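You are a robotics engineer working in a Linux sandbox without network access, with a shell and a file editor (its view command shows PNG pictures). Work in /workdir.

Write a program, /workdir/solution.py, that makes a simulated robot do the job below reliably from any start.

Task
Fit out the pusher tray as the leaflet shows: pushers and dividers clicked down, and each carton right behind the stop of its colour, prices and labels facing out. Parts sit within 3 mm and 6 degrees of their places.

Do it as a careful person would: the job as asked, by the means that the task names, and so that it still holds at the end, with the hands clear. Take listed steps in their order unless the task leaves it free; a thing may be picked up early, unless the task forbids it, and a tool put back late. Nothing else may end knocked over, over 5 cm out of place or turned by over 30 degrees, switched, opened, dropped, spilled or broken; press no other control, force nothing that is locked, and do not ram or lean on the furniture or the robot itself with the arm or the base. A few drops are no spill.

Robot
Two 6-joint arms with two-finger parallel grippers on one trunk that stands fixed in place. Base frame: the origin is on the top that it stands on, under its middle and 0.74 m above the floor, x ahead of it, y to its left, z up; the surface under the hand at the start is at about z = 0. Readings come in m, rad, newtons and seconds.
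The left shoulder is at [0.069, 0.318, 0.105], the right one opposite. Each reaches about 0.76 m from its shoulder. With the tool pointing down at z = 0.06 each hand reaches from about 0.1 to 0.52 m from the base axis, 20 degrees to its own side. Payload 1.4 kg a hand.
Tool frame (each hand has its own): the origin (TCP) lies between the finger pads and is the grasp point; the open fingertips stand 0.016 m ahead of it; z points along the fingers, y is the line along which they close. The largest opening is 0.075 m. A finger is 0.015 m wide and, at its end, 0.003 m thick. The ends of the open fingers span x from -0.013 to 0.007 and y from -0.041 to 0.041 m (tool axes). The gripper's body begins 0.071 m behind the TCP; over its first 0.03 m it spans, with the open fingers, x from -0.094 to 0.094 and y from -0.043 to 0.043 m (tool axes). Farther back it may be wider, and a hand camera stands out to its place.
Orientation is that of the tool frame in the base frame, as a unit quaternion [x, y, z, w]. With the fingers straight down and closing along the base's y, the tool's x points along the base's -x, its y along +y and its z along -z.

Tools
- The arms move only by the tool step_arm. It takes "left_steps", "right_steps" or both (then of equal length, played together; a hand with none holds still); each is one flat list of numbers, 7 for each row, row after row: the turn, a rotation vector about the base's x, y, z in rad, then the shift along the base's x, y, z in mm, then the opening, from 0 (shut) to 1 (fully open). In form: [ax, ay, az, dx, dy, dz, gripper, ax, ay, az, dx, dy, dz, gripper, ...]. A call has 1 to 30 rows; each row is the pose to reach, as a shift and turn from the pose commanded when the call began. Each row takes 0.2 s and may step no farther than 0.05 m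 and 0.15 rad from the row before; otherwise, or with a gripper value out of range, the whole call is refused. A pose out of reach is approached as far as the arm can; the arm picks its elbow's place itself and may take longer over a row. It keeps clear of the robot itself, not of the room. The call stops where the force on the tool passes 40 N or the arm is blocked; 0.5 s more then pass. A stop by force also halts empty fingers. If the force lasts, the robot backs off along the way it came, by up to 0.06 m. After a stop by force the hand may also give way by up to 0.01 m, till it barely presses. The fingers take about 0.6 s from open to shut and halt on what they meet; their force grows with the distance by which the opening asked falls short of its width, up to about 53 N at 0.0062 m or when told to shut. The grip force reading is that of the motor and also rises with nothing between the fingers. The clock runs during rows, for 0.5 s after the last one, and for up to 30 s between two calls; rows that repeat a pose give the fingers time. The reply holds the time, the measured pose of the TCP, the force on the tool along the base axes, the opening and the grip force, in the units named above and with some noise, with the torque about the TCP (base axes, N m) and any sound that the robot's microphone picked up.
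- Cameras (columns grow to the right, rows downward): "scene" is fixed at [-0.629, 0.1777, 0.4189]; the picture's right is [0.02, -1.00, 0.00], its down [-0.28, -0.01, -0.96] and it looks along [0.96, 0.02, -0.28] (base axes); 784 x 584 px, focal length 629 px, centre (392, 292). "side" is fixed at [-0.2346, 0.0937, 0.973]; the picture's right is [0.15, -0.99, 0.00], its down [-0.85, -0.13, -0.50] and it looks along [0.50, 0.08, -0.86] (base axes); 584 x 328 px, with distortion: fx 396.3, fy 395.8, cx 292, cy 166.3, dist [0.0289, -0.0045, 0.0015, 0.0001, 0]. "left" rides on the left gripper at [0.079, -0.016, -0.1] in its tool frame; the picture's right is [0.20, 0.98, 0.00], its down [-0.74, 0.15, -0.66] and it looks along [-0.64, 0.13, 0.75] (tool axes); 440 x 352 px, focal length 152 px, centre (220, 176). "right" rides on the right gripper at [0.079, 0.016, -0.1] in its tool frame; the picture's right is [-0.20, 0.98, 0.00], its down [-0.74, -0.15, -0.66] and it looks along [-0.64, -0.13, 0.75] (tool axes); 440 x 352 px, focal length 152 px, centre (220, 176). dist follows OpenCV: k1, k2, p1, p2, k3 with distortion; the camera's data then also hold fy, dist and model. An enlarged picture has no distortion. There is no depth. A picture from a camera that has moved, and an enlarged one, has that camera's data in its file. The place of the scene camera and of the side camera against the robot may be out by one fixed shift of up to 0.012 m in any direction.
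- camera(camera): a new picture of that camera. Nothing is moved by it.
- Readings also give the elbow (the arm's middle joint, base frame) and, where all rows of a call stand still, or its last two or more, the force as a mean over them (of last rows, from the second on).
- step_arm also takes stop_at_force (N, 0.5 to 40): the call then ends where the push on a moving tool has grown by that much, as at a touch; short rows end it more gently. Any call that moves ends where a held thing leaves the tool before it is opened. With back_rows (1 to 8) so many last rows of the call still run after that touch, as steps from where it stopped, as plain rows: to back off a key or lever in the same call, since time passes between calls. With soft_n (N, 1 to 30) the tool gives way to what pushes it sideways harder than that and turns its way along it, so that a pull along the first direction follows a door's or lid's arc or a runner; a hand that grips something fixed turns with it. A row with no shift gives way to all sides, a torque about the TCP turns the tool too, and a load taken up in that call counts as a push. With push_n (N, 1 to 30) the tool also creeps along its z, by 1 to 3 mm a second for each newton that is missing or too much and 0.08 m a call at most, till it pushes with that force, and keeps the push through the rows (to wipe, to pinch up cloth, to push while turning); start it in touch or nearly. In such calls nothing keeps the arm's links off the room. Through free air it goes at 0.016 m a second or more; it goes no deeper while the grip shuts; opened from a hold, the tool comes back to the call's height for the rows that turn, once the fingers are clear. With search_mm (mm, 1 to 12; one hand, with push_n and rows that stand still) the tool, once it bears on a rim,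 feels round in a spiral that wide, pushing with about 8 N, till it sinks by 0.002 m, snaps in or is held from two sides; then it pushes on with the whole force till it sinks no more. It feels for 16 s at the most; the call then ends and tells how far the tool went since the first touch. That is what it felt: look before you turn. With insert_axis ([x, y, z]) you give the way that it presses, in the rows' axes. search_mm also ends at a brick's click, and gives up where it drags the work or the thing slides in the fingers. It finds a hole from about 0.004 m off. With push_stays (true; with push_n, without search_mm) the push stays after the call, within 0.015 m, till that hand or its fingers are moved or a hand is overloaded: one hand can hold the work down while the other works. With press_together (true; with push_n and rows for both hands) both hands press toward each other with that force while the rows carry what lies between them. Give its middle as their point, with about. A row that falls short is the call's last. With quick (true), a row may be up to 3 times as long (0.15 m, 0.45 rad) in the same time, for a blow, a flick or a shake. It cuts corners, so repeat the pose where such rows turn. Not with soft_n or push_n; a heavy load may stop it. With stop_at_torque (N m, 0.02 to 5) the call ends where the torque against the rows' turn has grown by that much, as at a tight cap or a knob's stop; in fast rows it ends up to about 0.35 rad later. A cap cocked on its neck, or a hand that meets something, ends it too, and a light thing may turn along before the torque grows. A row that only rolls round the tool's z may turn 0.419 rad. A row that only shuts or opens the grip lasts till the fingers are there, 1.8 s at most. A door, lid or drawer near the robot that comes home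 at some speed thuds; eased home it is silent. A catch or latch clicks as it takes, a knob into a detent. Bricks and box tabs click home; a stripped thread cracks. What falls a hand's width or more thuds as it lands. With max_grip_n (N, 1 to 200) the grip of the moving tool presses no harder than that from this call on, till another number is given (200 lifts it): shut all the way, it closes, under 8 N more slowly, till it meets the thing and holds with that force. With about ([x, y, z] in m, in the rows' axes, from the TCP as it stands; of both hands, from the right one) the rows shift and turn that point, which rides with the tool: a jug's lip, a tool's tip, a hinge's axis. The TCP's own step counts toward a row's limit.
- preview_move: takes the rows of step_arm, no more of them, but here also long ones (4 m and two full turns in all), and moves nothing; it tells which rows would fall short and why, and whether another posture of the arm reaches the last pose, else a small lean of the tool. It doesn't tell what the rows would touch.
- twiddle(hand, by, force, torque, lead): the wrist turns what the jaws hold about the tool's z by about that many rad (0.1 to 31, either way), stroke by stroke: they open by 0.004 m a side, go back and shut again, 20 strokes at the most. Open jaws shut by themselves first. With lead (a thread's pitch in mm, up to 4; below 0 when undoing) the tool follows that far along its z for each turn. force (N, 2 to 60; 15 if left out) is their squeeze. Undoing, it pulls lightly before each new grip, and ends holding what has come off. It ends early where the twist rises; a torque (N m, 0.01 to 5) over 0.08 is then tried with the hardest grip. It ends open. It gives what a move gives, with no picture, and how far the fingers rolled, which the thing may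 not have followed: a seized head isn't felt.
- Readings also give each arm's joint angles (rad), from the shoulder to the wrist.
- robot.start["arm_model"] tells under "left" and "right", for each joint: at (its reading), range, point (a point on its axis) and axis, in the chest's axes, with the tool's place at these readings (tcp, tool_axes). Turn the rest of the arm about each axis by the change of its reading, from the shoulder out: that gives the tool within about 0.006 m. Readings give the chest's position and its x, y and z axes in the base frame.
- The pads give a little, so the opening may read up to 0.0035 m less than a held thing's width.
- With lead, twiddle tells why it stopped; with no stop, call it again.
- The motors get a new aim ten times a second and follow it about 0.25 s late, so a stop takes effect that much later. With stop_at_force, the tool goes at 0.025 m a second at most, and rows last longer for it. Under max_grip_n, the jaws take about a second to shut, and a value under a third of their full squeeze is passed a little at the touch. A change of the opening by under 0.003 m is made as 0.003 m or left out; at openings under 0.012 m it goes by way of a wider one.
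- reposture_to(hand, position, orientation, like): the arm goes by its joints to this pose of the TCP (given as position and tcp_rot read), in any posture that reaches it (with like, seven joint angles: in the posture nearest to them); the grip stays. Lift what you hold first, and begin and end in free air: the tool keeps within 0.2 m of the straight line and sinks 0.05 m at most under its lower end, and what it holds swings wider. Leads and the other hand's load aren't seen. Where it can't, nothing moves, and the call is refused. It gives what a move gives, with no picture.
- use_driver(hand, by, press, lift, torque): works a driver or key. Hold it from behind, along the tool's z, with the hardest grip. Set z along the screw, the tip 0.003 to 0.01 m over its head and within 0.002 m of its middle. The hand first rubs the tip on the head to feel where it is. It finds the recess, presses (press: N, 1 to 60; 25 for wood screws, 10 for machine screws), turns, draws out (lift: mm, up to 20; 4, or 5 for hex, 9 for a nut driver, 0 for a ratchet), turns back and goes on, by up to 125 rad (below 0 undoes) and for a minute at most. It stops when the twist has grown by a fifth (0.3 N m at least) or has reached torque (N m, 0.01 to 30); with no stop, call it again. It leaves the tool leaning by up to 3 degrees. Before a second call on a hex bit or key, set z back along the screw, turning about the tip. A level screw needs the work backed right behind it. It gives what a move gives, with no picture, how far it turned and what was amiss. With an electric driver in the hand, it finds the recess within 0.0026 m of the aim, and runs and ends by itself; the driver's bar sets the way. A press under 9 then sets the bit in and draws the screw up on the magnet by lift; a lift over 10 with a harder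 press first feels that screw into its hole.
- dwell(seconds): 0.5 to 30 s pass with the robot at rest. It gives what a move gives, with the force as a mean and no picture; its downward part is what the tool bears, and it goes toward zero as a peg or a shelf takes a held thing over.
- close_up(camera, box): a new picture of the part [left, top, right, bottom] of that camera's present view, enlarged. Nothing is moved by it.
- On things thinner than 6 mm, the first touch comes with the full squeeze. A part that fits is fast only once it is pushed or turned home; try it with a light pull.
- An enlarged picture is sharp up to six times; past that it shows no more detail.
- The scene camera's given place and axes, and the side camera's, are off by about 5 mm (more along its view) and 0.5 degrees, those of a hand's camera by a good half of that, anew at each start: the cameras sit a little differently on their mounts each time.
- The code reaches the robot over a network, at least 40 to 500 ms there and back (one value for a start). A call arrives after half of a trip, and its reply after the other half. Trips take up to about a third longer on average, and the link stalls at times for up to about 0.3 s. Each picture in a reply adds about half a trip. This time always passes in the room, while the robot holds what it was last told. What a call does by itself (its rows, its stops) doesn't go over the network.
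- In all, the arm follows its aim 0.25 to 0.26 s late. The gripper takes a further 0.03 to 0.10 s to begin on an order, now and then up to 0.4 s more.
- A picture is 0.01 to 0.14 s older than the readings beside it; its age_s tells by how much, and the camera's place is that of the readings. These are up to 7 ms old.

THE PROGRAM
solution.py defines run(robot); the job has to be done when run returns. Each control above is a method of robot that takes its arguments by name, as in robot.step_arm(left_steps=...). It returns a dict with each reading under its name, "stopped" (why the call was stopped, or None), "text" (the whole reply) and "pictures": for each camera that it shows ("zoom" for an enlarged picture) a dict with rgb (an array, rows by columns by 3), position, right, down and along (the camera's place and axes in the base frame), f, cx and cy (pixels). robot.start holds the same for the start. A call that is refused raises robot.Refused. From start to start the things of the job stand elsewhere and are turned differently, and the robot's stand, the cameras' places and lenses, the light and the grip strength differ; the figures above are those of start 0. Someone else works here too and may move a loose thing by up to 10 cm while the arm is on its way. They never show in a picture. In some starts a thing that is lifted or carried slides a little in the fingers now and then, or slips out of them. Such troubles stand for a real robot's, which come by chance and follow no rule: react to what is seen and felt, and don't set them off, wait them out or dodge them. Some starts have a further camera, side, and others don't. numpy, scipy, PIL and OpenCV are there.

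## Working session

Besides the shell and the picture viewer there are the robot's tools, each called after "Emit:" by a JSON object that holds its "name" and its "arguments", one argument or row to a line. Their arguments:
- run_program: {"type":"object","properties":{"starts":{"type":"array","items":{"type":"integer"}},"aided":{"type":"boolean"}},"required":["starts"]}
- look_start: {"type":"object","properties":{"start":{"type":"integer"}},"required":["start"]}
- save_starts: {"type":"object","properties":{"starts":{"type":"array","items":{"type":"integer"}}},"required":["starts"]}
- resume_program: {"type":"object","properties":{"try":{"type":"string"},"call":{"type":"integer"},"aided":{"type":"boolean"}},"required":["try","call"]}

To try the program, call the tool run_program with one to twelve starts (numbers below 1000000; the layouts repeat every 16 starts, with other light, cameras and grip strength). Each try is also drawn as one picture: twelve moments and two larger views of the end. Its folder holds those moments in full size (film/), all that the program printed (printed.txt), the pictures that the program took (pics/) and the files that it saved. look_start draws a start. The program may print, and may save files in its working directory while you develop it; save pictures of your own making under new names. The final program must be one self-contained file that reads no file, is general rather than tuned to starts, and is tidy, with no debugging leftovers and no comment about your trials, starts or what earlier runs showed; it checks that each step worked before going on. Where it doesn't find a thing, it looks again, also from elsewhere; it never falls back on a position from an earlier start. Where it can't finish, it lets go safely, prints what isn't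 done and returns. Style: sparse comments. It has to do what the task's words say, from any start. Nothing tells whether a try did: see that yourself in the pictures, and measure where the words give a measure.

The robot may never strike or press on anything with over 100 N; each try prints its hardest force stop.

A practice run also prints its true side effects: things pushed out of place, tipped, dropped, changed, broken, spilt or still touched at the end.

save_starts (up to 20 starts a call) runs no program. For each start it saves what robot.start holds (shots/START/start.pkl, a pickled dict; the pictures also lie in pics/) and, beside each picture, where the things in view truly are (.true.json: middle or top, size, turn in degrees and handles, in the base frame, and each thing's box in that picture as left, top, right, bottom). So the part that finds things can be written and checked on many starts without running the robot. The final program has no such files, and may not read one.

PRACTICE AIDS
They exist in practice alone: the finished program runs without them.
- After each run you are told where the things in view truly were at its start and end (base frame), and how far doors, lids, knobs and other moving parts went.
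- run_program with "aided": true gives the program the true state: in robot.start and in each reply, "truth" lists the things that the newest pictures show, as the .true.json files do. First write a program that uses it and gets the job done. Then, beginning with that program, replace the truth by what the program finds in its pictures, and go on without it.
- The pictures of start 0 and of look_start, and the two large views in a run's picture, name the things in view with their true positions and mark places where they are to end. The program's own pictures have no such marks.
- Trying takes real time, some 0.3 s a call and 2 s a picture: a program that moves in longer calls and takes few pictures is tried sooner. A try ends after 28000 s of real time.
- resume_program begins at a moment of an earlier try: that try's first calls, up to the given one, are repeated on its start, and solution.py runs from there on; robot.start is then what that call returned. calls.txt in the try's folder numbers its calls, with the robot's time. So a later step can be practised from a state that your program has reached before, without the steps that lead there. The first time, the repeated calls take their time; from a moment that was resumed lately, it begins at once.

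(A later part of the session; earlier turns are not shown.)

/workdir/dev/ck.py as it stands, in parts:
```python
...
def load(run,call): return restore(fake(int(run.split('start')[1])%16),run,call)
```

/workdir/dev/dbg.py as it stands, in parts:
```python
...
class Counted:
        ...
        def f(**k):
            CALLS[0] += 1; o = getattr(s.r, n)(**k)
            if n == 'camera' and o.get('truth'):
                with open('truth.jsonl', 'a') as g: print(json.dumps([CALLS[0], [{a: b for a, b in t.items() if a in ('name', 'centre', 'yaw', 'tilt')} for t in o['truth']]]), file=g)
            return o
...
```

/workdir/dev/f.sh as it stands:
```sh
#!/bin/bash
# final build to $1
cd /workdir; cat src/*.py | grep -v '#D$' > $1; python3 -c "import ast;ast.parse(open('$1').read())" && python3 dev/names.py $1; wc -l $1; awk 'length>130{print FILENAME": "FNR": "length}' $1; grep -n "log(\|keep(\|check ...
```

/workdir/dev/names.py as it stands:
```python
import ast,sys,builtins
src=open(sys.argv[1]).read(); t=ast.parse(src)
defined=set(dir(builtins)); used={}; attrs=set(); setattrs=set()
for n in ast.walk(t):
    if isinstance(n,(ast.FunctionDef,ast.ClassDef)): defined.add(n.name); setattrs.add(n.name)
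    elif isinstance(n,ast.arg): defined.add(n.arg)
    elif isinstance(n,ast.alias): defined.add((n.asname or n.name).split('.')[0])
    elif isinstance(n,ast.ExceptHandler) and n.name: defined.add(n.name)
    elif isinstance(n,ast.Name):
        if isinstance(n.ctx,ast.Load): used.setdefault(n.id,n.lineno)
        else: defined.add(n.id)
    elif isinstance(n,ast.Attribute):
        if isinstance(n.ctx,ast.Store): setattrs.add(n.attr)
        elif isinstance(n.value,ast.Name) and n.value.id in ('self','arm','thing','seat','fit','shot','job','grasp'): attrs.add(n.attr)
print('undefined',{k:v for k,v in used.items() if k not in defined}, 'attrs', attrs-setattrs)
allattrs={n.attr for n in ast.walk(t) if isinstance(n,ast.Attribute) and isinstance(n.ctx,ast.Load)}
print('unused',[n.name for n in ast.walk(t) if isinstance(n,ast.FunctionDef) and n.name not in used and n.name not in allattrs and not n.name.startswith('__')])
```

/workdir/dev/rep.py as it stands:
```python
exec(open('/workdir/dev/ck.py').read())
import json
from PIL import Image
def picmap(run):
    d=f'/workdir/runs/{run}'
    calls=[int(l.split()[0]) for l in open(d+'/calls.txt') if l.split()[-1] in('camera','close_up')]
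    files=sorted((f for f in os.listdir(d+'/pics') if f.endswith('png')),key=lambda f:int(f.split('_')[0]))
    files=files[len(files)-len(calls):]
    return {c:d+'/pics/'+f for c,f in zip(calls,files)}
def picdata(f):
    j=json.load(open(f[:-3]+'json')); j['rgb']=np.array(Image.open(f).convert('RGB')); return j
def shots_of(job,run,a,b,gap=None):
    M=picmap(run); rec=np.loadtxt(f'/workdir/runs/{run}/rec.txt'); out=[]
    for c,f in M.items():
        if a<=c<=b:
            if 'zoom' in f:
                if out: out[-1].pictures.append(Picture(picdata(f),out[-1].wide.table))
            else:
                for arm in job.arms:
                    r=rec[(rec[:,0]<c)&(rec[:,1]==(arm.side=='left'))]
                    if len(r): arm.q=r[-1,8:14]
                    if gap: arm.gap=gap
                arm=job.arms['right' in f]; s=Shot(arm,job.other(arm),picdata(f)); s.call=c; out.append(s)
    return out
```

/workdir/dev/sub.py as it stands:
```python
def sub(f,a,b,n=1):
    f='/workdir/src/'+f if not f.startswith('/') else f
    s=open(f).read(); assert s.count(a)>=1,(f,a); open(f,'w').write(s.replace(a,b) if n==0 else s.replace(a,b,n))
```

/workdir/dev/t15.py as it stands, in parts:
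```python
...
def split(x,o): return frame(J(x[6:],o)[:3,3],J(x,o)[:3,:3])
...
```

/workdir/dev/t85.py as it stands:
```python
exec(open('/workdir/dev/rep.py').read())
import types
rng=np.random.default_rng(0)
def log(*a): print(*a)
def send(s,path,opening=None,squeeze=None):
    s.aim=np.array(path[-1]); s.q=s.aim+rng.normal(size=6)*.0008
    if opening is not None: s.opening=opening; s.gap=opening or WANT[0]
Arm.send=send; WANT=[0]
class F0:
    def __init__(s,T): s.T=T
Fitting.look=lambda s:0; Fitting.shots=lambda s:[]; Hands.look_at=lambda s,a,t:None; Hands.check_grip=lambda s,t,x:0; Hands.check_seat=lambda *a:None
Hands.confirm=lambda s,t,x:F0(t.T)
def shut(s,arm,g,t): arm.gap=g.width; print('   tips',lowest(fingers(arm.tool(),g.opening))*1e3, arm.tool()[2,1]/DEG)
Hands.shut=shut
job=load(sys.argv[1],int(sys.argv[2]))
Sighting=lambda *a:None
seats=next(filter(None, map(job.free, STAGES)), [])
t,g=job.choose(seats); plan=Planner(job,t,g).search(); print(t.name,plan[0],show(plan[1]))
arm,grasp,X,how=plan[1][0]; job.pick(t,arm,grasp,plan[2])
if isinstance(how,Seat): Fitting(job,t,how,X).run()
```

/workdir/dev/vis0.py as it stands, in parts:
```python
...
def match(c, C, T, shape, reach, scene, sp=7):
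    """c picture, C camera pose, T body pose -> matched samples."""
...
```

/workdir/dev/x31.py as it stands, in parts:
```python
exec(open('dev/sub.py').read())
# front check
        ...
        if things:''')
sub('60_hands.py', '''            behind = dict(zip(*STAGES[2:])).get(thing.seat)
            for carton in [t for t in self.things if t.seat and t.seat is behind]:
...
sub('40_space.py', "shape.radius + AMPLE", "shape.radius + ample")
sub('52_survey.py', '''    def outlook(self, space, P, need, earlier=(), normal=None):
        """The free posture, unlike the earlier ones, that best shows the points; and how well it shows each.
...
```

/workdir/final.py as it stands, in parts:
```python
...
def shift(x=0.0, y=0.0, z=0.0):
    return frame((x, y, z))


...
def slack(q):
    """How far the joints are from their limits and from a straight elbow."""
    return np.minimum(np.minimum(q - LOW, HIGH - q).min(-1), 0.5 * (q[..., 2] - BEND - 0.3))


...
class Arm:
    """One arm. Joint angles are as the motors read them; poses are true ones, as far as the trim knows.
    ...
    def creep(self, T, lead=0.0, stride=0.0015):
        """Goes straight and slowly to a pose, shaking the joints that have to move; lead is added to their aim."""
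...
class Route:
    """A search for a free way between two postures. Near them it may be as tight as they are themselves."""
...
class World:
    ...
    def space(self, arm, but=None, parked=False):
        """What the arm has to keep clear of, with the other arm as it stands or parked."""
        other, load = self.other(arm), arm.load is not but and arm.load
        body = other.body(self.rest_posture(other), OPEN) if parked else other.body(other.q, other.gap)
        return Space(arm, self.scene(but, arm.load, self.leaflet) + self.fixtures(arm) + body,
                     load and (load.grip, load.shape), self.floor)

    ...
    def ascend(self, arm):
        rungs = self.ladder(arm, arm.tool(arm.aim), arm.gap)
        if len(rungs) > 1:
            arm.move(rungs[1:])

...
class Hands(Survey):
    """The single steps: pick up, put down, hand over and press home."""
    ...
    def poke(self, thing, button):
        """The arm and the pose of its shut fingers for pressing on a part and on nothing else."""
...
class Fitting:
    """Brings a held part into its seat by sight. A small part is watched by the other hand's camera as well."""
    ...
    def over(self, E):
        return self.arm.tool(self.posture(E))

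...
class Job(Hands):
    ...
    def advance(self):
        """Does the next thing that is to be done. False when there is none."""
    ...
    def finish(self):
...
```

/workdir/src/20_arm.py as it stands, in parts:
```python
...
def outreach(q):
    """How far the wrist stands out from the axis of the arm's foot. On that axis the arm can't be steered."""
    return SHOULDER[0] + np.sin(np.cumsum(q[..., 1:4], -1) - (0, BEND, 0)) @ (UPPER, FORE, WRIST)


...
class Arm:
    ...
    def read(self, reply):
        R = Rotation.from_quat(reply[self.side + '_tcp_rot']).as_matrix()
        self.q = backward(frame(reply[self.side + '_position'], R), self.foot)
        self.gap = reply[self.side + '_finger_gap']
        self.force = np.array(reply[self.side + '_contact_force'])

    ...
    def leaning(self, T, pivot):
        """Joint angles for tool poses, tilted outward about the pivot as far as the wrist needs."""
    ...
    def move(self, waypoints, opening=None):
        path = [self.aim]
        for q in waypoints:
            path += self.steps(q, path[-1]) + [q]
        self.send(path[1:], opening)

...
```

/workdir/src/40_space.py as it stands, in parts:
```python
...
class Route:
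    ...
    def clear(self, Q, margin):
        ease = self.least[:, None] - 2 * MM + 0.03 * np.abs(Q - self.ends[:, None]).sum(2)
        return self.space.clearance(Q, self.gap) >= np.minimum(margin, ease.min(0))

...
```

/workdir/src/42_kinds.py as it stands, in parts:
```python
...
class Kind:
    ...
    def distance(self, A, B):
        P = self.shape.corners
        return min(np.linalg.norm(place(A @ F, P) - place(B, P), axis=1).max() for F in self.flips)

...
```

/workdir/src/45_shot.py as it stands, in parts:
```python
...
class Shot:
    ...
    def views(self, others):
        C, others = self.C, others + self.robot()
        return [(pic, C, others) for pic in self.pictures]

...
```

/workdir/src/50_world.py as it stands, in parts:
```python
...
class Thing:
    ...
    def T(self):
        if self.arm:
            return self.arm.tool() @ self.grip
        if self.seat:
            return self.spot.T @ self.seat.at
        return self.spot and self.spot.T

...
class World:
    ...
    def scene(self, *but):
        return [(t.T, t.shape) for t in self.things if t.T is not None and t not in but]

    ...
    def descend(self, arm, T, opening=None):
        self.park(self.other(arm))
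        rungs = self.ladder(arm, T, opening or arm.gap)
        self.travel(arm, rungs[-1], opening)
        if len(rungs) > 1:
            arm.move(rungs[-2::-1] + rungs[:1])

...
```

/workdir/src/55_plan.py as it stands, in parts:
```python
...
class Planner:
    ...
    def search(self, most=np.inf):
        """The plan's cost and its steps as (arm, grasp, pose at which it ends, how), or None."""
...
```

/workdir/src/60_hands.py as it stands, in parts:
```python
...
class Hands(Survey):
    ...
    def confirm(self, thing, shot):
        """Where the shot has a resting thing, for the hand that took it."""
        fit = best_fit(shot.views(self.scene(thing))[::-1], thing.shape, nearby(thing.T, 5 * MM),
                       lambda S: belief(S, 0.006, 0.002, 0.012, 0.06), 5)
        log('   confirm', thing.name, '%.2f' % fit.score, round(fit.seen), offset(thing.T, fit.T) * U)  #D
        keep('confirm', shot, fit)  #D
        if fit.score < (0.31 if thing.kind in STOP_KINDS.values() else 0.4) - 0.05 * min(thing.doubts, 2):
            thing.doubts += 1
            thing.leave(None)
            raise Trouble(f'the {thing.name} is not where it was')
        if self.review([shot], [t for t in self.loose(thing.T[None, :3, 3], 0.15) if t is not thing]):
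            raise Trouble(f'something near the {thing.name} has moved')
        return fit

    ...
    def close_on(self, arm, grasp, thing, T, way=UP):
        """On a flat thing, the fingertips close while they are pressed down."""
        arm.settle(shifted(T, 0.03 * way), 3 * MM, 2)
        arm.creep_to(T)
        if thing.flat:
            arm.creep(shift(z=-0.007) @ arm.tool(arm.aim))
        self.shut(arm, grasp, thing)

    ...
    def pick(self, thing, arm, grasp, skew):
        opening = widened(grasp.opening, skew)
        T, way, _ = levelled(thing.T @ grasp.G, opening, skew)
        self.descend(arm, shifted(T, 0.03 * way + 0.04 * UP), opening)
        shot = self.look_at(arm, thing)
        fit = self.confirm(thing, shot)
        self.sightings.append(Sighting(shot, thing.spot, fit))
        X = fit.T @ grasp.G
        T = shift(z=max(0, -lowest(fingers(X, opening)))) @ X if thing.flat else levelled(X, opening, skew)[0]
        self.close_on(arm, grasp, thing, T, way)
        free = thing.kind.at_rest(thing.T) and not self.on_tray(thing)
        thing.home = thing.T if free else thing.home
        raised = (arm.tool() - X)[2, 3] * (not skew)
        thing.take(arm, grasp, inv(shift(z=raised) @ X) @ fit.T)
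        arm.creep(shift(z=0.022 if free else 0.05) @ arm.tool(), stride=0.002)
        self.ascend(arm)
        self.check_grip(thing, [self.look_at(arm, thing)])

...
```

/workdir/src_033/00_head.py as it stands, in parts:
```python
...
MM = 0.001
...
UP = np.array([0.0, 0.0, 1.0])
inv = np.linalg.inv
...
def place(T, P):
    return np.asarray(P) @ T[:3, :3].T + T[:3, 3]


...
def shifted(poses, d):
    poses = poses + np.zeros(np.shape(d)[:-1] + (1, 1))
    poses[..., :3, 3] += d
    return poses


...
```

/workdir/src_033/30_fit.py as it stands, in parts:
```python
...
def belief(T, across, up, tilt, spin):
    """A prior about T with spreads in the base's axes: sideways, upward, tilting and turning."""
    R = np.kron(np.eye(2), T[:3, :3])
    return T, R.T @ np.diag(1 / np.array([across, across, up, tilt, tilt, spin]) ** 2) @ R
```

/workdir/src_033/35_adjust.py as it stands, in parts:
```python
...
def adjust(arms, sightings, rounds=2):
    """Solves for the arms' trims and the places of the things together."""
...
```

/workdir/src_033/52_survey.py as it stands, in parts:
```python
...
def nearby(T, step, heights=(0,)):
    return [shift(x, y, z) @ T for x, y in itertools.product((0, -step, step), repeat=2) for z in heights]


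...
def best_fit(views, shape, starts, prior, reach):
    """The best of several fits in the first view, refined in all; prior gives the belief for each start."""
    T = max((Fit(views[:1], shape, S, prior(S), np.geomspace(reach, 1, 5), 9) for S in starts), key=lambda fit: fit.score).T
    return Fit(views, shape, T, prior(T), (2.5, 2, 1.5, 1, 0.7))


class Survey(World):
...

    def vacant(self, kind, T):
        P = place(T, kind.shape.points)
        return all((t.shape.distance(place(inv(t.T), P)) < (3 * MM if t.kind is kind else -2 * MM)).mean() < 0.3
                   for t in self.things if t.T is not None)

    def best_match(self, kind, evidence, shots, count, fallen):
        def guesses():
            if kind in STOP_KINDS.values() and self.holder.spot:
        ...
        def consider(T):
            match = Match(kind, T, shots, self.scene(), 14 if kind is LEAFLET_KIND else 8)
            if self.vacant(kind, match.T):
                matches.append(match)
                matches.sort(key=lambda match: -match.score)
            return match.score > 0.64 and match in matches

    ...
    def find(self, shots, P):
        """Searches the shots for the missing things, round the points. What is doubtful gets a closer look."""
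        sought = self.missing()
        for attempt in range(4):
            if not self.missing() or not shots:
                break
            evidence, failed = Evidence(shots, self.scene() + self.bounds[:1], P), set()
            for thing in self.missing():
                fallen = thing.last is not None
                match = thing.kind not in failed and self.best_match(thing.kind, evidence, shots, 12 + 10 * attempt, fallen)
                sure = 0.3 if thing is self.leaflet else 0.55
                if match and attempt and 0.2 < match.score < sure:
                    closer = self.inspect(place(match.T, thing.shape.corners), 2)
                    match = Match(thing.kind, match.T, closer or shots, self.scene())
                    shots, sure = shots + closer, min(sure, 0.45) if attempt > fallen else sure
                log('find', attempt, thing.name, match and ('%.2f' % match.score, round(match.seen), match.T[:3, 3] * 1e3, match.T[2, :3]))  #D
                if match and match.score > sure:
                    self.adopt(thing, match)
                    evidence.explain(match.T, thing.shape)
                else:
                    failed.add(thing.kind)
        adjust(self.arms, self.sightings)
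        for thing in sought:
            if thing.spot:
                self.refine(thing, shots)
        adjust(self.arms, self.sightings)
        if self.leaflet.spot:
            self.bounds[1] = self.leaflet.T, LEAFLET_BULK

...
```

```bash
cd /workdir; python3 - <<'E'
exec(open('dev/sub.py').read())
sub('60_hands.py','''        fit = best_fit(shot.views(self.scene(thing))[::-1], thing.shape, nearby(thing.T, 5 * MM),
                       lambda S: belief(S, 0.006, 0.002, 0.012, 0.06), 5)
''','''        views = shot.views(self.scene(thing))[::-1]
        fit, *wider = (best_fit(views, thing.shape, nearby(thing.T, step * MM), lambda S: belief(S, 0.006, 0.002, 0.012, 0.06), 5)
                       for step in (5, 11, 20))
        for other in wider:
            if other.score > max(fit.score + 0.15, 0.62) and other.seen > 0.7 * fit.seen and self.vacant(thing, other.T):
                fit = other
''')
sub('60_hands.py','''        self.close_on(arm, grasp, thing, T, way)
        free =''','''        if np.linalg.norm((fit.T - thing.T)[:2, 3]) > 8 * MM:
            arm.move([arm.leaning(shifted(T, above), T[:3, 3] + above)])
        self.close_on(arm, grasp, thing, T, way)
        free =''')
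sub('60_hands.py','''        self.descend(arm, shifted(T, 0.03 * way + 0.04 * UP), opening)
''','''        above = 0.03 * way + 0.04 * UP
        self.descend(arm, shifted(T, above), opening)
''')
sub('52_survey.py','''    def vacant(self, kind, T):
        P = place(T, kind.shape.points)
        return all((t.shape.distance(place(inv(t.T), P)) < (3 * MM if t.kind is kind else -2 * MM)).mean() < 0.3
                   for t in self.things if t.T is not None)

    def best_match(self, kind, evidence, shots, count, fallen):
''','''    def vacant(self, thing, T):
        P = place(T, thing.shape.points)
        return all((t.shape.distance(place(inv(t.T), P)) < (3 * MM if t.kind is thing.kind else -2 * MM)).mean() < 0.3
                   for t in self.things if t.T is not None and t is not thing)

    def best_match(self, thing, evidence, shots, count):
        kind, fallen = thing.kind, thing.last is not None

''')
sub('52_survey.py','if self.vacant(kind, match.T):','if self.vacant(thing, match.T):')
sub('52_survey.py','self.best_match(thing.kind, evidence, shots, 12 + 10 * attempt, fallen)','self.best_match(thing, evidence, shots, 12 + 10 * attempt)')
E
cat > dev/t104.py <<'E'
exec(open('/workdir/dev/rep.py').read())
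import re
def keep(*a): pass
out=[]
def log(*a): out.append(a)
for run in sys.argv[1:]:
    L=open(f'/workdir/runs/{run}/log.txt').read().split('\n'); cks=sorted(int(f[:-4]) for f in os.listdir(f'/workdir/runs/{run}/ck'))
    for i,l in enumerate(L):
        m=re.match(r'\s*\d+ c(\d+)\s+confirm (.*?) (\d\.\d\d)',l)
        if not m or float(m[3])>.72: continue
        c=int(m[1]); step=next(x for x in L[i::-1] if 'STEP' in x); c0=int(re.search(r' c(\d+)',step)[1]); P=np.array(re.search(r'\[(.*?)\]',step)[1].split(),float)*MM
        ck=max(k for k in cks if k<=c); 
        if ck!=c0: continue
        job=load(run,ck); t=min((t for t in job.things if t.name==m[2] and t.T is not None),key=lambda t:np.linalg.norm(t.T[:3,3]-P)); adjust(job.arms,job.sightings) if 0 else 0
        shot=shots_of(job,run,c-1,c)[0]; out.clear(); job.review=lambda *a:False
        try: job.confirm(t,shot)
        except Trouble: pass
        print(run,l[5:].strip()[:90],'->',*out[0][2:],flush=True)
E
(python3 dev/t104.py 033_start{115,116,124,130,134,135} > /tmp/a.txt 2>&1 & python3 dev/t104.py 033_start{136,138,139,141,142,143} > /tmp/b.txt 2>&1; wait); cat /tmp/a.txt /tmp/b.txt
```

```text
033_start115 c256    confirm pusher 0.53 163 [-0.3 -3.7  0.7 -0.   0.1  0.1] -> 0.53 163 [-0.3 -3.7  0.7 -0.   0.1  0.1]
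033_start115 c513    confirm divider 0.71 145 [ 0.  -1.1 -0.2 -0.1 -0.3  0. ] -> 0.71 145 [ 0.  -1.1 -0.2 -0.1 -0.3  0. ]
033_start116 c476    confirm divider 0.65 127 [ 0.9 -0.6 -0.1  0.1 -0.1 -0.3] -> 0.65 127 [ 0.9 -0.6 -0.1  0.1 -0.1 -0.3]
033_start116 c530    confirm divider 0.59 131 [ 1.7  2.5 -1.   0.2 -0.2  0.1] -> 0.59 131 [ 1.7  2.5 -1.   0.2 -0.2  0.1]
033_start116 c572    confirm divider 0.59 142 [-2.  -2.8 -1.  -0.   0.5  0.3] -> 0.59 142 [-2.  -2.8 -1.  -0.   0.5  0.3]
033_start116 c620    confirm divider 0.67 117 [-0.1 -1.6 -0.1  0.1 -0.  -0. ] -> 0.67 117 [-0.1 -1.6 -0.1  0.1 -0.  -0. ]
033_start116 c669    confirm green stop 0.49 60 [ 0.5 -1.7  0.8 -0.3  0.2  0.6] -> 0.49 60 [ 0.5 -1.7  0.8 -0.3  0.2  0.6]
033_start116 c721    confirm red stop 0.58 65 [ 0.7  1.3  0.2 -0.4  0.1 -0.4] -> 0.55 59 [ 0.7  1.3 -0.7 -0.4 -0.1 -0.4]
033_start116 c767    confirm blue stop 0.56 82 [-1.2  2.7  0.7  0.4 -0.1  1. ] -> 0.56 82 [-1.2  2.7  0.7  0.4 -0.1  1. ]
033_start116 c930    confirm green carton 0.71 95 [ 1.   0.7 -0.3 -0.2  0.   0.9] -> 0.71 95 [ 1.   0.7 -0.3 -0.2  0.   0.9]
033_start116 c951    confirm green carton 0.60 91 [-3.6 -1.6  0.8 -0.2 -0.6  0.2] -> 0.60 91 [-3.6 -1.6  0.8 -0.2 -0.6  0.2]
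033_start124 c204    confirm pusher 0.70 150 [1.  2.  0.2 0.2 0.4 0.4] -> 0.70 150 [1.  2.  0.2 0.2 0.4 0.4]
033_start124 c407    confirm divider 0.71 127 [-1.9 -4.3 -0.7 -0.2  0.3  0.4] -> 0.71 127 [-1.9 -4.3 -0.7 -0.2  0.3  0.4]
033_start124 c448    confirm divider 0.67 140 [ 0.2 -3.7 -0.1  0.   0.3  0.1] -> 0.67 140 [ 0.2 -3.7 -0.1  0.   0.3  0.1]
033_start124 c492    confirm divider 0.67 126 [-1.7  1.6 -1.6  0.3  1.  -0.2] -> 0.65 144 [-1.7  1.5 -1.6  0.3  1.  -0.3]
033_start124 c662    confirm blue stop 0.63 83 [ 0.6 -1.6  0.7 -0.6  0.2 -0.1] -> 0.63 83 [ 0.6 -1.6  0.7 -0.6  0.2 -0.1]
033_start124 c711    confirm red stop 0.68 61 [ 1.1 -0.3  0.6  0.   0.   0. ] -> 0.69 57 [ 1.2 -0.3  0.5  0.  -0.  -0. ]
033_start124 c755    confirm green stop 0.66 60 [ 1.6  0.6 -0.1 -0.3  0.   0.1] -> 0.66 60 [ 1.6  0.6 -0.1 -0.3  0.   0.1]
033_start124 c862    confirm green carton 0.69 106 [-0.7  1.8 -0.   0.2  0.   0.1] -> 0.69 106 [-0.7  1.8 -0.   0.2  0.   0.1]
033_start130 c439    confirm divider 0.68 125 [ 1.8 -0.2 -0.8  0.1  0.3 -0.5] -> 0.68 125 [ 1.8 -0.2 -0.8  0.1  0.3 -0.5]
033_start130 c480    confirm divider 0.70 126 [ 0.4 -0.6 -0.8  0.1  0.1 -0.2] -> 0.70 126 [ 0.4 -0.6 -0.8  0.1  0.1 -0.2]
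033_start130 c529    confirm divider 0.66 115 [ 2.4 -0.3  0.4 -0.3  0.2  0.5] -> 0.57 139 [ 2.5 -0.3  0.6 -0.3  0.2  0.5]
033_start130 c585    confirm blue stop 0.60 82 [-0.3 -2.   0.4 -0.3  0.2  0.6] -> 0.60 82 [-0.3 -2.   0.4 -0.3  0.2  0.6]
033_start130 c632    confirm green stop 0.58 60 [ 1.6 -1.  -0.2 -0.1  0.1  0.2] -> 0.58 60 [ 1.6 -1.  -0.2 -0.1  0.1  0.2]
033_start130 c692    confirm red stop 0.70 59 [ 2.2 -0.7  0.4 -0.2  0.1 -0.1] -> 0.70 59 [ 2.2 -0.7  0.4 -0.2  0.1 -0.1]
033_start134 c262    confirm pusher 0.65 164 [-1.4 -0.4  1.4  0.3  0.5 -0.5] -> 0.65 164 [-1.4 -0.4  1.4  0.3  0.5 -0.5]
033_start134 c339    confirm divider 0.69 141 [ 0.3  2.4 -0.2  0.   0.2  0.1] -> 0.69 141 [ 0.3  2.4 -0.2  0.   0.2  0.1]
033_start134 c379    confirm divider 0.62 142 [ 2.1  2.4 -0.2 -0.1 -0.2  0.2] -> 0.62 142 [ 2.1  2.4 -0.2 -0.1 -0.2  0.2]
033_start134 c424    confirm divider 0.65 134 [ 0.9 -5.3 -0.5 -0.1 -0.  -0.1] -> 0.65 134 [ 0.9 -5.3 -0.5 -0.1 -0.  -0.1]
033_start134 c521    confirm blue stop 0.61 79 [-0.1 -1.1  0.2 -0.2  0.1  0.4] -> 0.61 79 [-0.1 -1.1  0.2 -0.2  0.1  0.4]
033_start134 c611    confirm green stop 0.43 69 [ 0.8 -0.8 -0.2 -0.3  0.1  1. ] -> 0.43 69 [ 0.8 -0.8 -0.2 -0.3  0.1  1. ]
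033_start134 c714    confirm blue carton 0.57 87 [ 0.9  0.4  1.1  0.  -0.5 -0.8] -> 0.56 81 [ 0.8  0.3  1.2  0.  -0.5 -1. ]
033_start135 c452    confirm divider 0.71 135 [ 1.7  0.3 -0.1  0.1  0.2 -0.2] -> 0.72 113 [ 1.7  0.3 -0.2  0.1  0.2 -0.2]
033_start135 c532    confirm red stop 0.59 58 [ 1.8  0.1 -0.8  0.3 -0.3 -0.6] -> 0.51 65 [-0.4 -0.5 -0.6 -0.3 -0.1 -0.4]
033_start135 c578    confirm blue stop 0.64 57 [ 0.4 -1.2  0.   0.  -0.1 -0.9] -> 0.67 64 [ 0.4 -1.3  0.5  0.  -0.1 -0.9]
033_start135 c625    confirm green stop 0.72 52 [ 2.  -0.4  0.4 -0.1  0.2 -1. ] -> 0.72 52 [ 2.  -0.4  0.4 -0.1  0.2 -1. ]
033_start136 c301    confirm pusher 0.61 158 [ 1.  -3.4  1.5 -0.6 -0.   0.6] -> 0.61 158 [ 1.  -3.4  1.5 -0.6 -0.   0.6]
033_start136 c740    confirm green stop 0.44 75 [-2.6 -1.8  0.1 -0.3  0.   0.6] -> 0.44 75 [-2.6 -1.8  0.1 -0.3  0.   0.6]
033_start136 c789    confirm red stop 0.70 70 [-2.3  0.8 -0.8 -0.3  0.4 -0.4] -> 0.70 70 [-2.3  0.8 -0.8 -0.3  0.4 -0.4]
033_start136 c834    confirm blue stop 0.72 60 [-0.6  0.7  0.3 -0.2  0.   0.2] -> 0.72 60 [-0.6  0.7  0.3 -0.2  0.   0.2]
033_start136 c945    confirm green carton 0.62 94 [-1.2 -0.4 -0.7 -0.1  0.2 -0.1] -> 0.62 94 [-1.2 -0.4 -0.7 -0.1  0.2 -0.1]
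033_start138 c312    confirm pusher 0.70 110 [ 2.3  1.8 -0.3  0.4  0.1  0. ] -> 0.70 110 [ 2.3  1.8 -0.3  0.4  0.1  0.1]
033_start138 c411    confirm divider 0.72 132 [-0.3 -0.8  0.1 -0.   0.1 -0. ] -> 0.76 110 [-0.3 -0.8  0.2  0.   0.1 -0. ]
033_start138 c550    confirm blue stop 0.61 80 [-0.6  0.3  0.7 -0.5  0.1 -0.5] -> 0.61 80 [-0.6  0.3  0.7 -0.5  0.1 -0.5]
033_start138 c596    confirm green stop 0.66 57 [ 1.4  2.5 -0.4 -0.2  0.1  0.6] -> 0.66 57 [ 1.4  2.5 -0.4 -0.2  0.1  0.6]
033_start138 c643    confirm red stop 0.72 58 [ 0.   2.1  0.2 -0.1 -0.   2.9] -> 0.72 55 [-2.8  2.1 -0.4  0.1  0.1  2.9]
033_start139 c495    confirm divider 0.71 133 [ 2.2 -1.5 -0.9 -0.2  0.2 -0.1] -> 0.71 133 [ 2.2 -1.5 -0.9 -0.2  0.2 -0.1]
033_start139 c538    confirm blue stop 0.62 81 [-0.  -1.6  0.7 -0.6  0.3 -0.2] -> 0.62 81 [-0.  -1.6  0.7 -0.6  0.3 -0.2]
033_start139 c583    confirm green stop 0.61 57 [ 2.4  2.4  0.1 -0.3  0.1 -0.1] -> 0.61 57 [ 2.4  2.4  0.1 -0.3  0.1 -0.1]
033_start139 c639    confirm red stop 0.72 58 [ 1.   1.3 -0.1 -0.2 -0.  -0. ] -> 0.69 57 [-1.7  1.1 -0.6 -0.5  0.1 -0.3]
033_start141 c280    confirm pusher 0.71 150 [-1.9 -2.   1.6  0.9  0.5  0.3] -> 0.71 150 [-1.9 -2.   1.6  0.9  0.5  0.3]
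033_start141 c561    confirm blue stop 0.55 86 [ 0.  -0.1  1.3 -1.   0.1 -0.2] -> 0.55 86 [ 0.  -0.1  1.3 -1.   0.1 -0.2]
033_start141 c605    confirm red stop 0.64 67 [-4.2  0.4 -1.4 -0.   0.4  0.2] -> 0.70 54 [-4.4  0.4 -0.3 -0.3  0.2 -0.3]
033_start141 c651    confirm green stop 0.46 78 [ 0.2 -0.5  0.5 -0.4  0.2 -0.2] -> 0.46 78 [ 0.2 -0.5  0.5 -0.4  0.2 -0.2]
033_start141 c758    confirm green carton 0.61 88 [ 0.3 -1.5  0.9 -0.1  0.1 -0.3] -> 0.60 79 [ 0.1 -1.2  0.7  0.1  0.2 -0.2]
033_start142 c360    confirm green carton 0.57 87 [-0.7 -1.8 -1.6 -0.2 -0.1  0.2] -> 0.53 80 [-0.6 -1.6 -1.4 -0.  -0.1  0.3]
033_start142 c384    confirm pusher 0.62 151 [-0.2  1.1  0.2  0.5  0.   0.3] -> 0.62 151 [-0.2  1.1  0.2  0.5  0.   0.3]
033_start142 c465    confirm divider 0.72 128 [ 2.2  0.6 -0.2  0.1  0.  -0.3] -> 0.72 128 [ 2.2  0.6 -0.2  0.1  0.  -0.3]
033_start142 c580    confirm divider 0.67 134 [-0.6 -0.6 -0.8 -0.2  0.   0.1] -> 0.67 134 [-0.6 -0.6 -0.8 -0.2  0.   0.1]
033_start142 c701    confirm blue stop 0.59 93 [ 0.2 -1.2  0.9 -0.2  0.2  0. ] -> 0.59 93 [ 0.2 -1.2  0.9 -0.2  0.2  0. ]
033_start142 c747    confirm green stop 0.48 59 [ 2.1  5.5  0.1 -0.1  0.1 -0.6] -> 0.48 59 [ 2.1  5.5  0.1 -0.1  0.1 -0.6]
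033_start142 c794    confirm red stop 0.46 76 [ 0.8  5.2  0.6 -0.9  0.1 -2. ] -> 0.46 76 [ 0.8  5.2  0.6 -0.9  0.1 -2. ]
033_start143 c574    confirm green stop 0.62 62 [ 0.7 -1.4  0.4 -0.3  0.1  0.7] -> 0.62 62 [ 0.7 -1.4  0.4 -0.3  0.1  0.7]
033_start143 c643    confirm blue stop 0.52 88 [-1.9 -4.6  0.1  0.2  0.1  0.3] -> 0.52 88 [-1.9 -4.6  0.1  0.2  0.1  0.3]
033_start143 c688    confirm red stop 0.58 66 [-1.1 -8.9  0.   0.2  0.1  0.9] -> 0.58 66 [-1.1 -8.9  0.   0.2  0.1  0.9]
033_start143 c791    confirm green carton 0.69 117 [-0.4  0.6  1.3 -0.5 -0.1  2. ] -> 0.69 117 [-0.4  0.6  1.3 -0.5 -0.1  2. ]
033_start143 c849    confirm blue carton 0.69 112 [-1.8 -0.6  3.6 -0.6 -0.   1. ] -> 0.68 107 [-1.9 -0.7  3.7 -0.6 -0.   0.9]
```

```bash
cd /workdir; cat > dev/t105.py <<'E'
src=open('/workdir/dev/t85.py').read().split('job=load')[0]; exec(src)
_send=send; R=[9]
def send(s,path,opening=None,squeeze=None):
    P=np.array(path); R[0]=min(R[0],outreach(P).min())
    if s.slack(P).min()<-.03: print('   beyond',s.side,s.slack(P).min())
    _send(s,path,opening,squeeze)
Arm.send=send
class S0:
    def views(s,*a): return [0]
Hands.look_at=lambda s,a,t:S0()
def best_fit(v,shape,starts,*a):
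    f=F0(starts[0]); f.score=.9; f.seen=100; return f
def keep(*a): pass
def checkpoint(*a): pass
def log(*a):
    if a[0] in('STEP','TROUBLE'): print(*a,flush=True)
Sighting=lambda *a:None; adjust=lambda *a:None
def press(s,t):
    b=t.presses_due[0]; arm,poke=s.poke(t,b); s.descend(arm,shift(z=.045)@t.T@poke,0.); s.ascend(arm); t.presses_due=[]; t.clicked=True
Hands.press=press; Job.check_front=lambda s:None; Job.may_slide=False
Fitting.insert=lambda s:s.arm.creep(s.over(np.eye(4)))
def shut(s,arm,g,t): arm.gap=g.width
Hands.shut=shut
_rb=Route.roundabout
def rb(s):
    t0=time.time(); w=_rb(s); print('   roundabout',w and len(w),'floor %.3f'%s.space.floor,'%.1fs'%(time.time()-t0),flush=True); return w
Route.roundabout=rb
job=load(sys.argv[1],int(sys.argv[2])); job.may_slide=False
for a in job.arms: a.aim=a.q
for _ in range(int(sys.argv[3])):
    try:
        if not job.advance(): break
    except Trouble as e: print('TROUBLE',e)
job.finish(); print('least outreach',R[0])
E
(python3 dev/t105.py 033_start115 555 9 > /tmp/a.txt 2>&1 & python3 dev/t105.py 033_start138 180 24 > /tmp/b.txt 2>&1; wait); cut -c1-170 /tmp/a.txt /tmp/b.txt; dev/f.sh /tmp/final.py
```

```text
Traceback (most recent call last):
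  File "/workdir/dev/t105.py", line 28, in <module>
    job=load(sys.argv[1],int(sys.argv[2])); job.may_slide=False
  File "<string>", line 3, in load
  File "<string>", line 59, in restore
  File "<string>", line 52, in undump
  File "<string>", line 51, in persistent_load
KeyError: 'Sighting'
Traceback (most recent call last):
  File "/workdir/dev/t105.py", line 28, in <module>
    job=load(sys.argv[1],int(sys.argv[2])); job.may_slide=False
  File "<string>", line 3, in load
  File "<string>", line 59, in restore
  File "<string>", line 52, in undump
  File "<string>", line 51, in persistent_load
KeyError: 'Sighting'
undefined {} attrs {'CELL', 'rng', 'RUBS', 'SWING', 'WEIGHTS', 'PROBES', 'RIM'}
unused []
2588 /tmp/final.py
/tmp/final.py: 863: 133
/tmp/final.py: 1562: 131
547:    r, g, b = np.moveaxis(np.log(rgb + 4), -1, 0)
548:    light, warm, red = g - np.log(TABLE[1]), g - b, r - g
557:    warm, red = np.log(c[:, 1] / c[:, 2]), np.log(c[:, 0] / c[:, 1])
629:        depth, rgb = depth.reshape(3, -1), np.log(rgb + 10).reshape(3, -1, 3)
651:        tint = (np.log(colour[:, 2:] / colour[:, :-2]) * unit(hue)[:, None]).sum(2) * (vivid > 0.08)
1274:                r, g, b = np.log(rgb + 4).T
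```

```bash
cd /workdir; sed -i 's/^Sighting=lambda \*a:None; adjust=lambda \*a:None/adjust=lambda *a:None/; s/^job=load(sys.argv\[1\],int(sys.argv\[2\])); /&Sighting=lambda *a:None; /' dev/t105.py; (python3 dev/t105.py 033_start115 555 9 > /tmp/a.txt 2>&1 & python3 dev/t105.py 033_start138 180 24 > /tmp/b.txt 2>&1; wait); cut -c1-170 /tmp/a.txt /tmp/b.txt; sed -n '863p;1562p' /tmp/final.py
```

```text
STEP divider [544.  192.2   7.7] 14.3 l[-10,-34,26 w52 t90]air r[0,0,42 w3 t0]table l[0,-27,42 w3 t15] 0
STEP divider held 12.1 l[-10,-34,26 w52 t90]air r[0,0,42 w3 t0]table l[0,-27,42 w3 t15] 0
STEP divider held 3.9 r[0,0,42 w3 t0]table l[0,-27,42 w3 t15] 0
STEP divider [ 267.9 -152.     0. ] 0.9 l[0,-27,42 w3 t15] 0
STEP divider held 0.4 l[0,-27,42 w3 t15] 0
STEP blue stop [461.7 407.1  12. ] 0.4 l[2,0,42 w4 t15] 0
STEP blue stop held 0.2 l[2,0,42 w4 t15] 0
STEP red stop [390.8 373.2  12. ] 1.4 l[13,0,42 w4 t0] 0
STEP red stop held 0.4 l[13,0,42 w4 t0] 0
STEP green stop [532.3 440.9  12. ] 1.0 l[2,0,42 w4 t15] 0
STEP green stop held 0.2 l[2,0,42 w4 t15] 0
STEP blue carton [ 91.5 107.    0. ] 0.5 l[-0,0,56 w30 t0] 0
STEP blue carton held 0.0 l[-0,0,56 w30 t0] 0
STEP green carton [188.7 146.3   0. ] 0.8 l[-0,0,56 w30 t0] 0
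STEP green carton held 0.0 l[-0,0,56 w30 t0] 0
STEP red carton [  80.4 -127.2    0. ] 3.3 r[-0,0,56 w30 t0]table l[-0,0,56 w30 t0] 0
STEP red carton held 3.0 r[-0,0,56 w30 t0]table l[-0,0,56 w30 t0] 0
STEP red carton [156.8  63.8  -0. ] 0.3 l[-0,0,56 w30 t0] 0
STEP red carton held 0.0 l[-0,0,56 w30 t0] 0
Traceback (most recent call last):
  File "/workdir/dev/t105.py", line 34, in <module>
    job.finish(); print('least outreach',R[0])
    ~~~~~~~~~~^^
  File "<string>", line 2610, in finish
AttributeError: 'types.SimpleNamespace' object has no attribute 'Refused'
STEP pusher [312.4 -17.2   0. ] 0.8 l[0,65,28 w25 t15] 0
STEP pusher held 0.2 l[0,65,28 w25 t15] 0
STEP pusher [-167.4 -113.3    0. ] 1.7 r[0,71,27 w25 t30] 0
STEP pusher held 0.7 r[0,71,27 w25 t30] 0
   roundabout 3 floor 0.106 4.1s
STEP pusher [136.9 -18.9   0. ] 8.9 r[0,0,18 w28 t0] 0
STEP pusher held 4.2 r[0,0,18 w28 t0] 0
STEP divider [359.6 197.    0. ] 0.9 l[0,27,42 w3 t15] 0
STEP divider held 0.5 l[0,27,42 w3 t15] 0
STEP divider [545.2 307.1   0. ] 1.0 l[0,-27,42 w3 t15] 0
STEP divider held 0.5 l[0,-27,42 w3 t15] 0
STEP divider [448.8 212.5   0. ] 1.1 l[0,27,42 w3 t15] 0
STEP divider held 0.5 l[0,27,42 w3 t15] 0
STEP divider [473.9 234.7   0. ] 0.9 l[0,-27,42 w3 t15] 0
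STEP divider held 0.5 l[0,-27,42 w3 t15] 0
STEP green stop [440.5 444.6  12. ] 0.5 l[2,0,42 w4 t15] 0
STEP green stop held 0.3 l[2,0,42 w4 t15] 0
STEP blue stop [395.8 379.1  12. ] 0.5 l[2,0,42 w4 t15] 0
STEP blue stop held 0.3 l[2,0,42 w4 t15] 0
STEP red stop [351.1 314.6  12. ] 1.4 l[13,0,42 w4 t0] 0
STEP red stop held 0.4 l[13,0,42 w4 t0] 0
STEP green carton [ 28.5 140.2   0. ] 0.5 l[-0,0,85 w30 t0] 0
STEP green carton held 0.0 l[-0,0,85 w30 t0] 0
STEP blue carton [  11.1 -121.    -0. ] 0.7 r[11,0,85 w30 t15] 0
STEP blue carton held 0.3 r[11,0,85 w30 t15] 0
STEP red carton [-111.3   -9.     0. ] 6.9 r[7,0,81 w30 t60]table r[-0,0,56 w30 t0]table l[-0,0,85 w30 t0] 0
STEP red carton held 6.5 r[7,0,81 w30 t60]table r[-0,0,56 w30 t0]table l[-0,0,85 w30 t0] 0
   roundabout 3 floor 0.062 1.4s
STEP red carton [231.4 -95.1  -0. ] 3.1 r[-0,0,56 w30 t0]table l[-0,0,85 w30 t0] 0
STEP red carton held 3.0 r[-0,0,56 w30 t0]table l[-0,0,56 w30 t0] 0
STEP red carton [122.2 -74.   -0. ] 0.1 l[-0,0,85 w30 t0] 0
STEP red carton held 0.0 l[-0,0,85 w30 t0] 0
Traceback (most recent call last):
  File "/workdir/dev/t105.py", line 34, in <module>
    job.finish(); print('least outreach',R[0])
    ~~~~~~~~~~^^
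  File "<string>", line 2610, in finish
AttributeError: 'types.SimpleNamespace' object has no attribute 'Refused'
        for margin, count in ((0.022, 0), (0.022, 40), (0.018, 80), (0.012, 120), (np.clip(self.least.min() - MM, 0.004, 0.008), 0)):
            fit = max(fit, best_fit(views, shape, starts, lambda S: belief(S, 0.008, 0.003, 0.01, 0.04), 6), key=lambda f: f.score)
```

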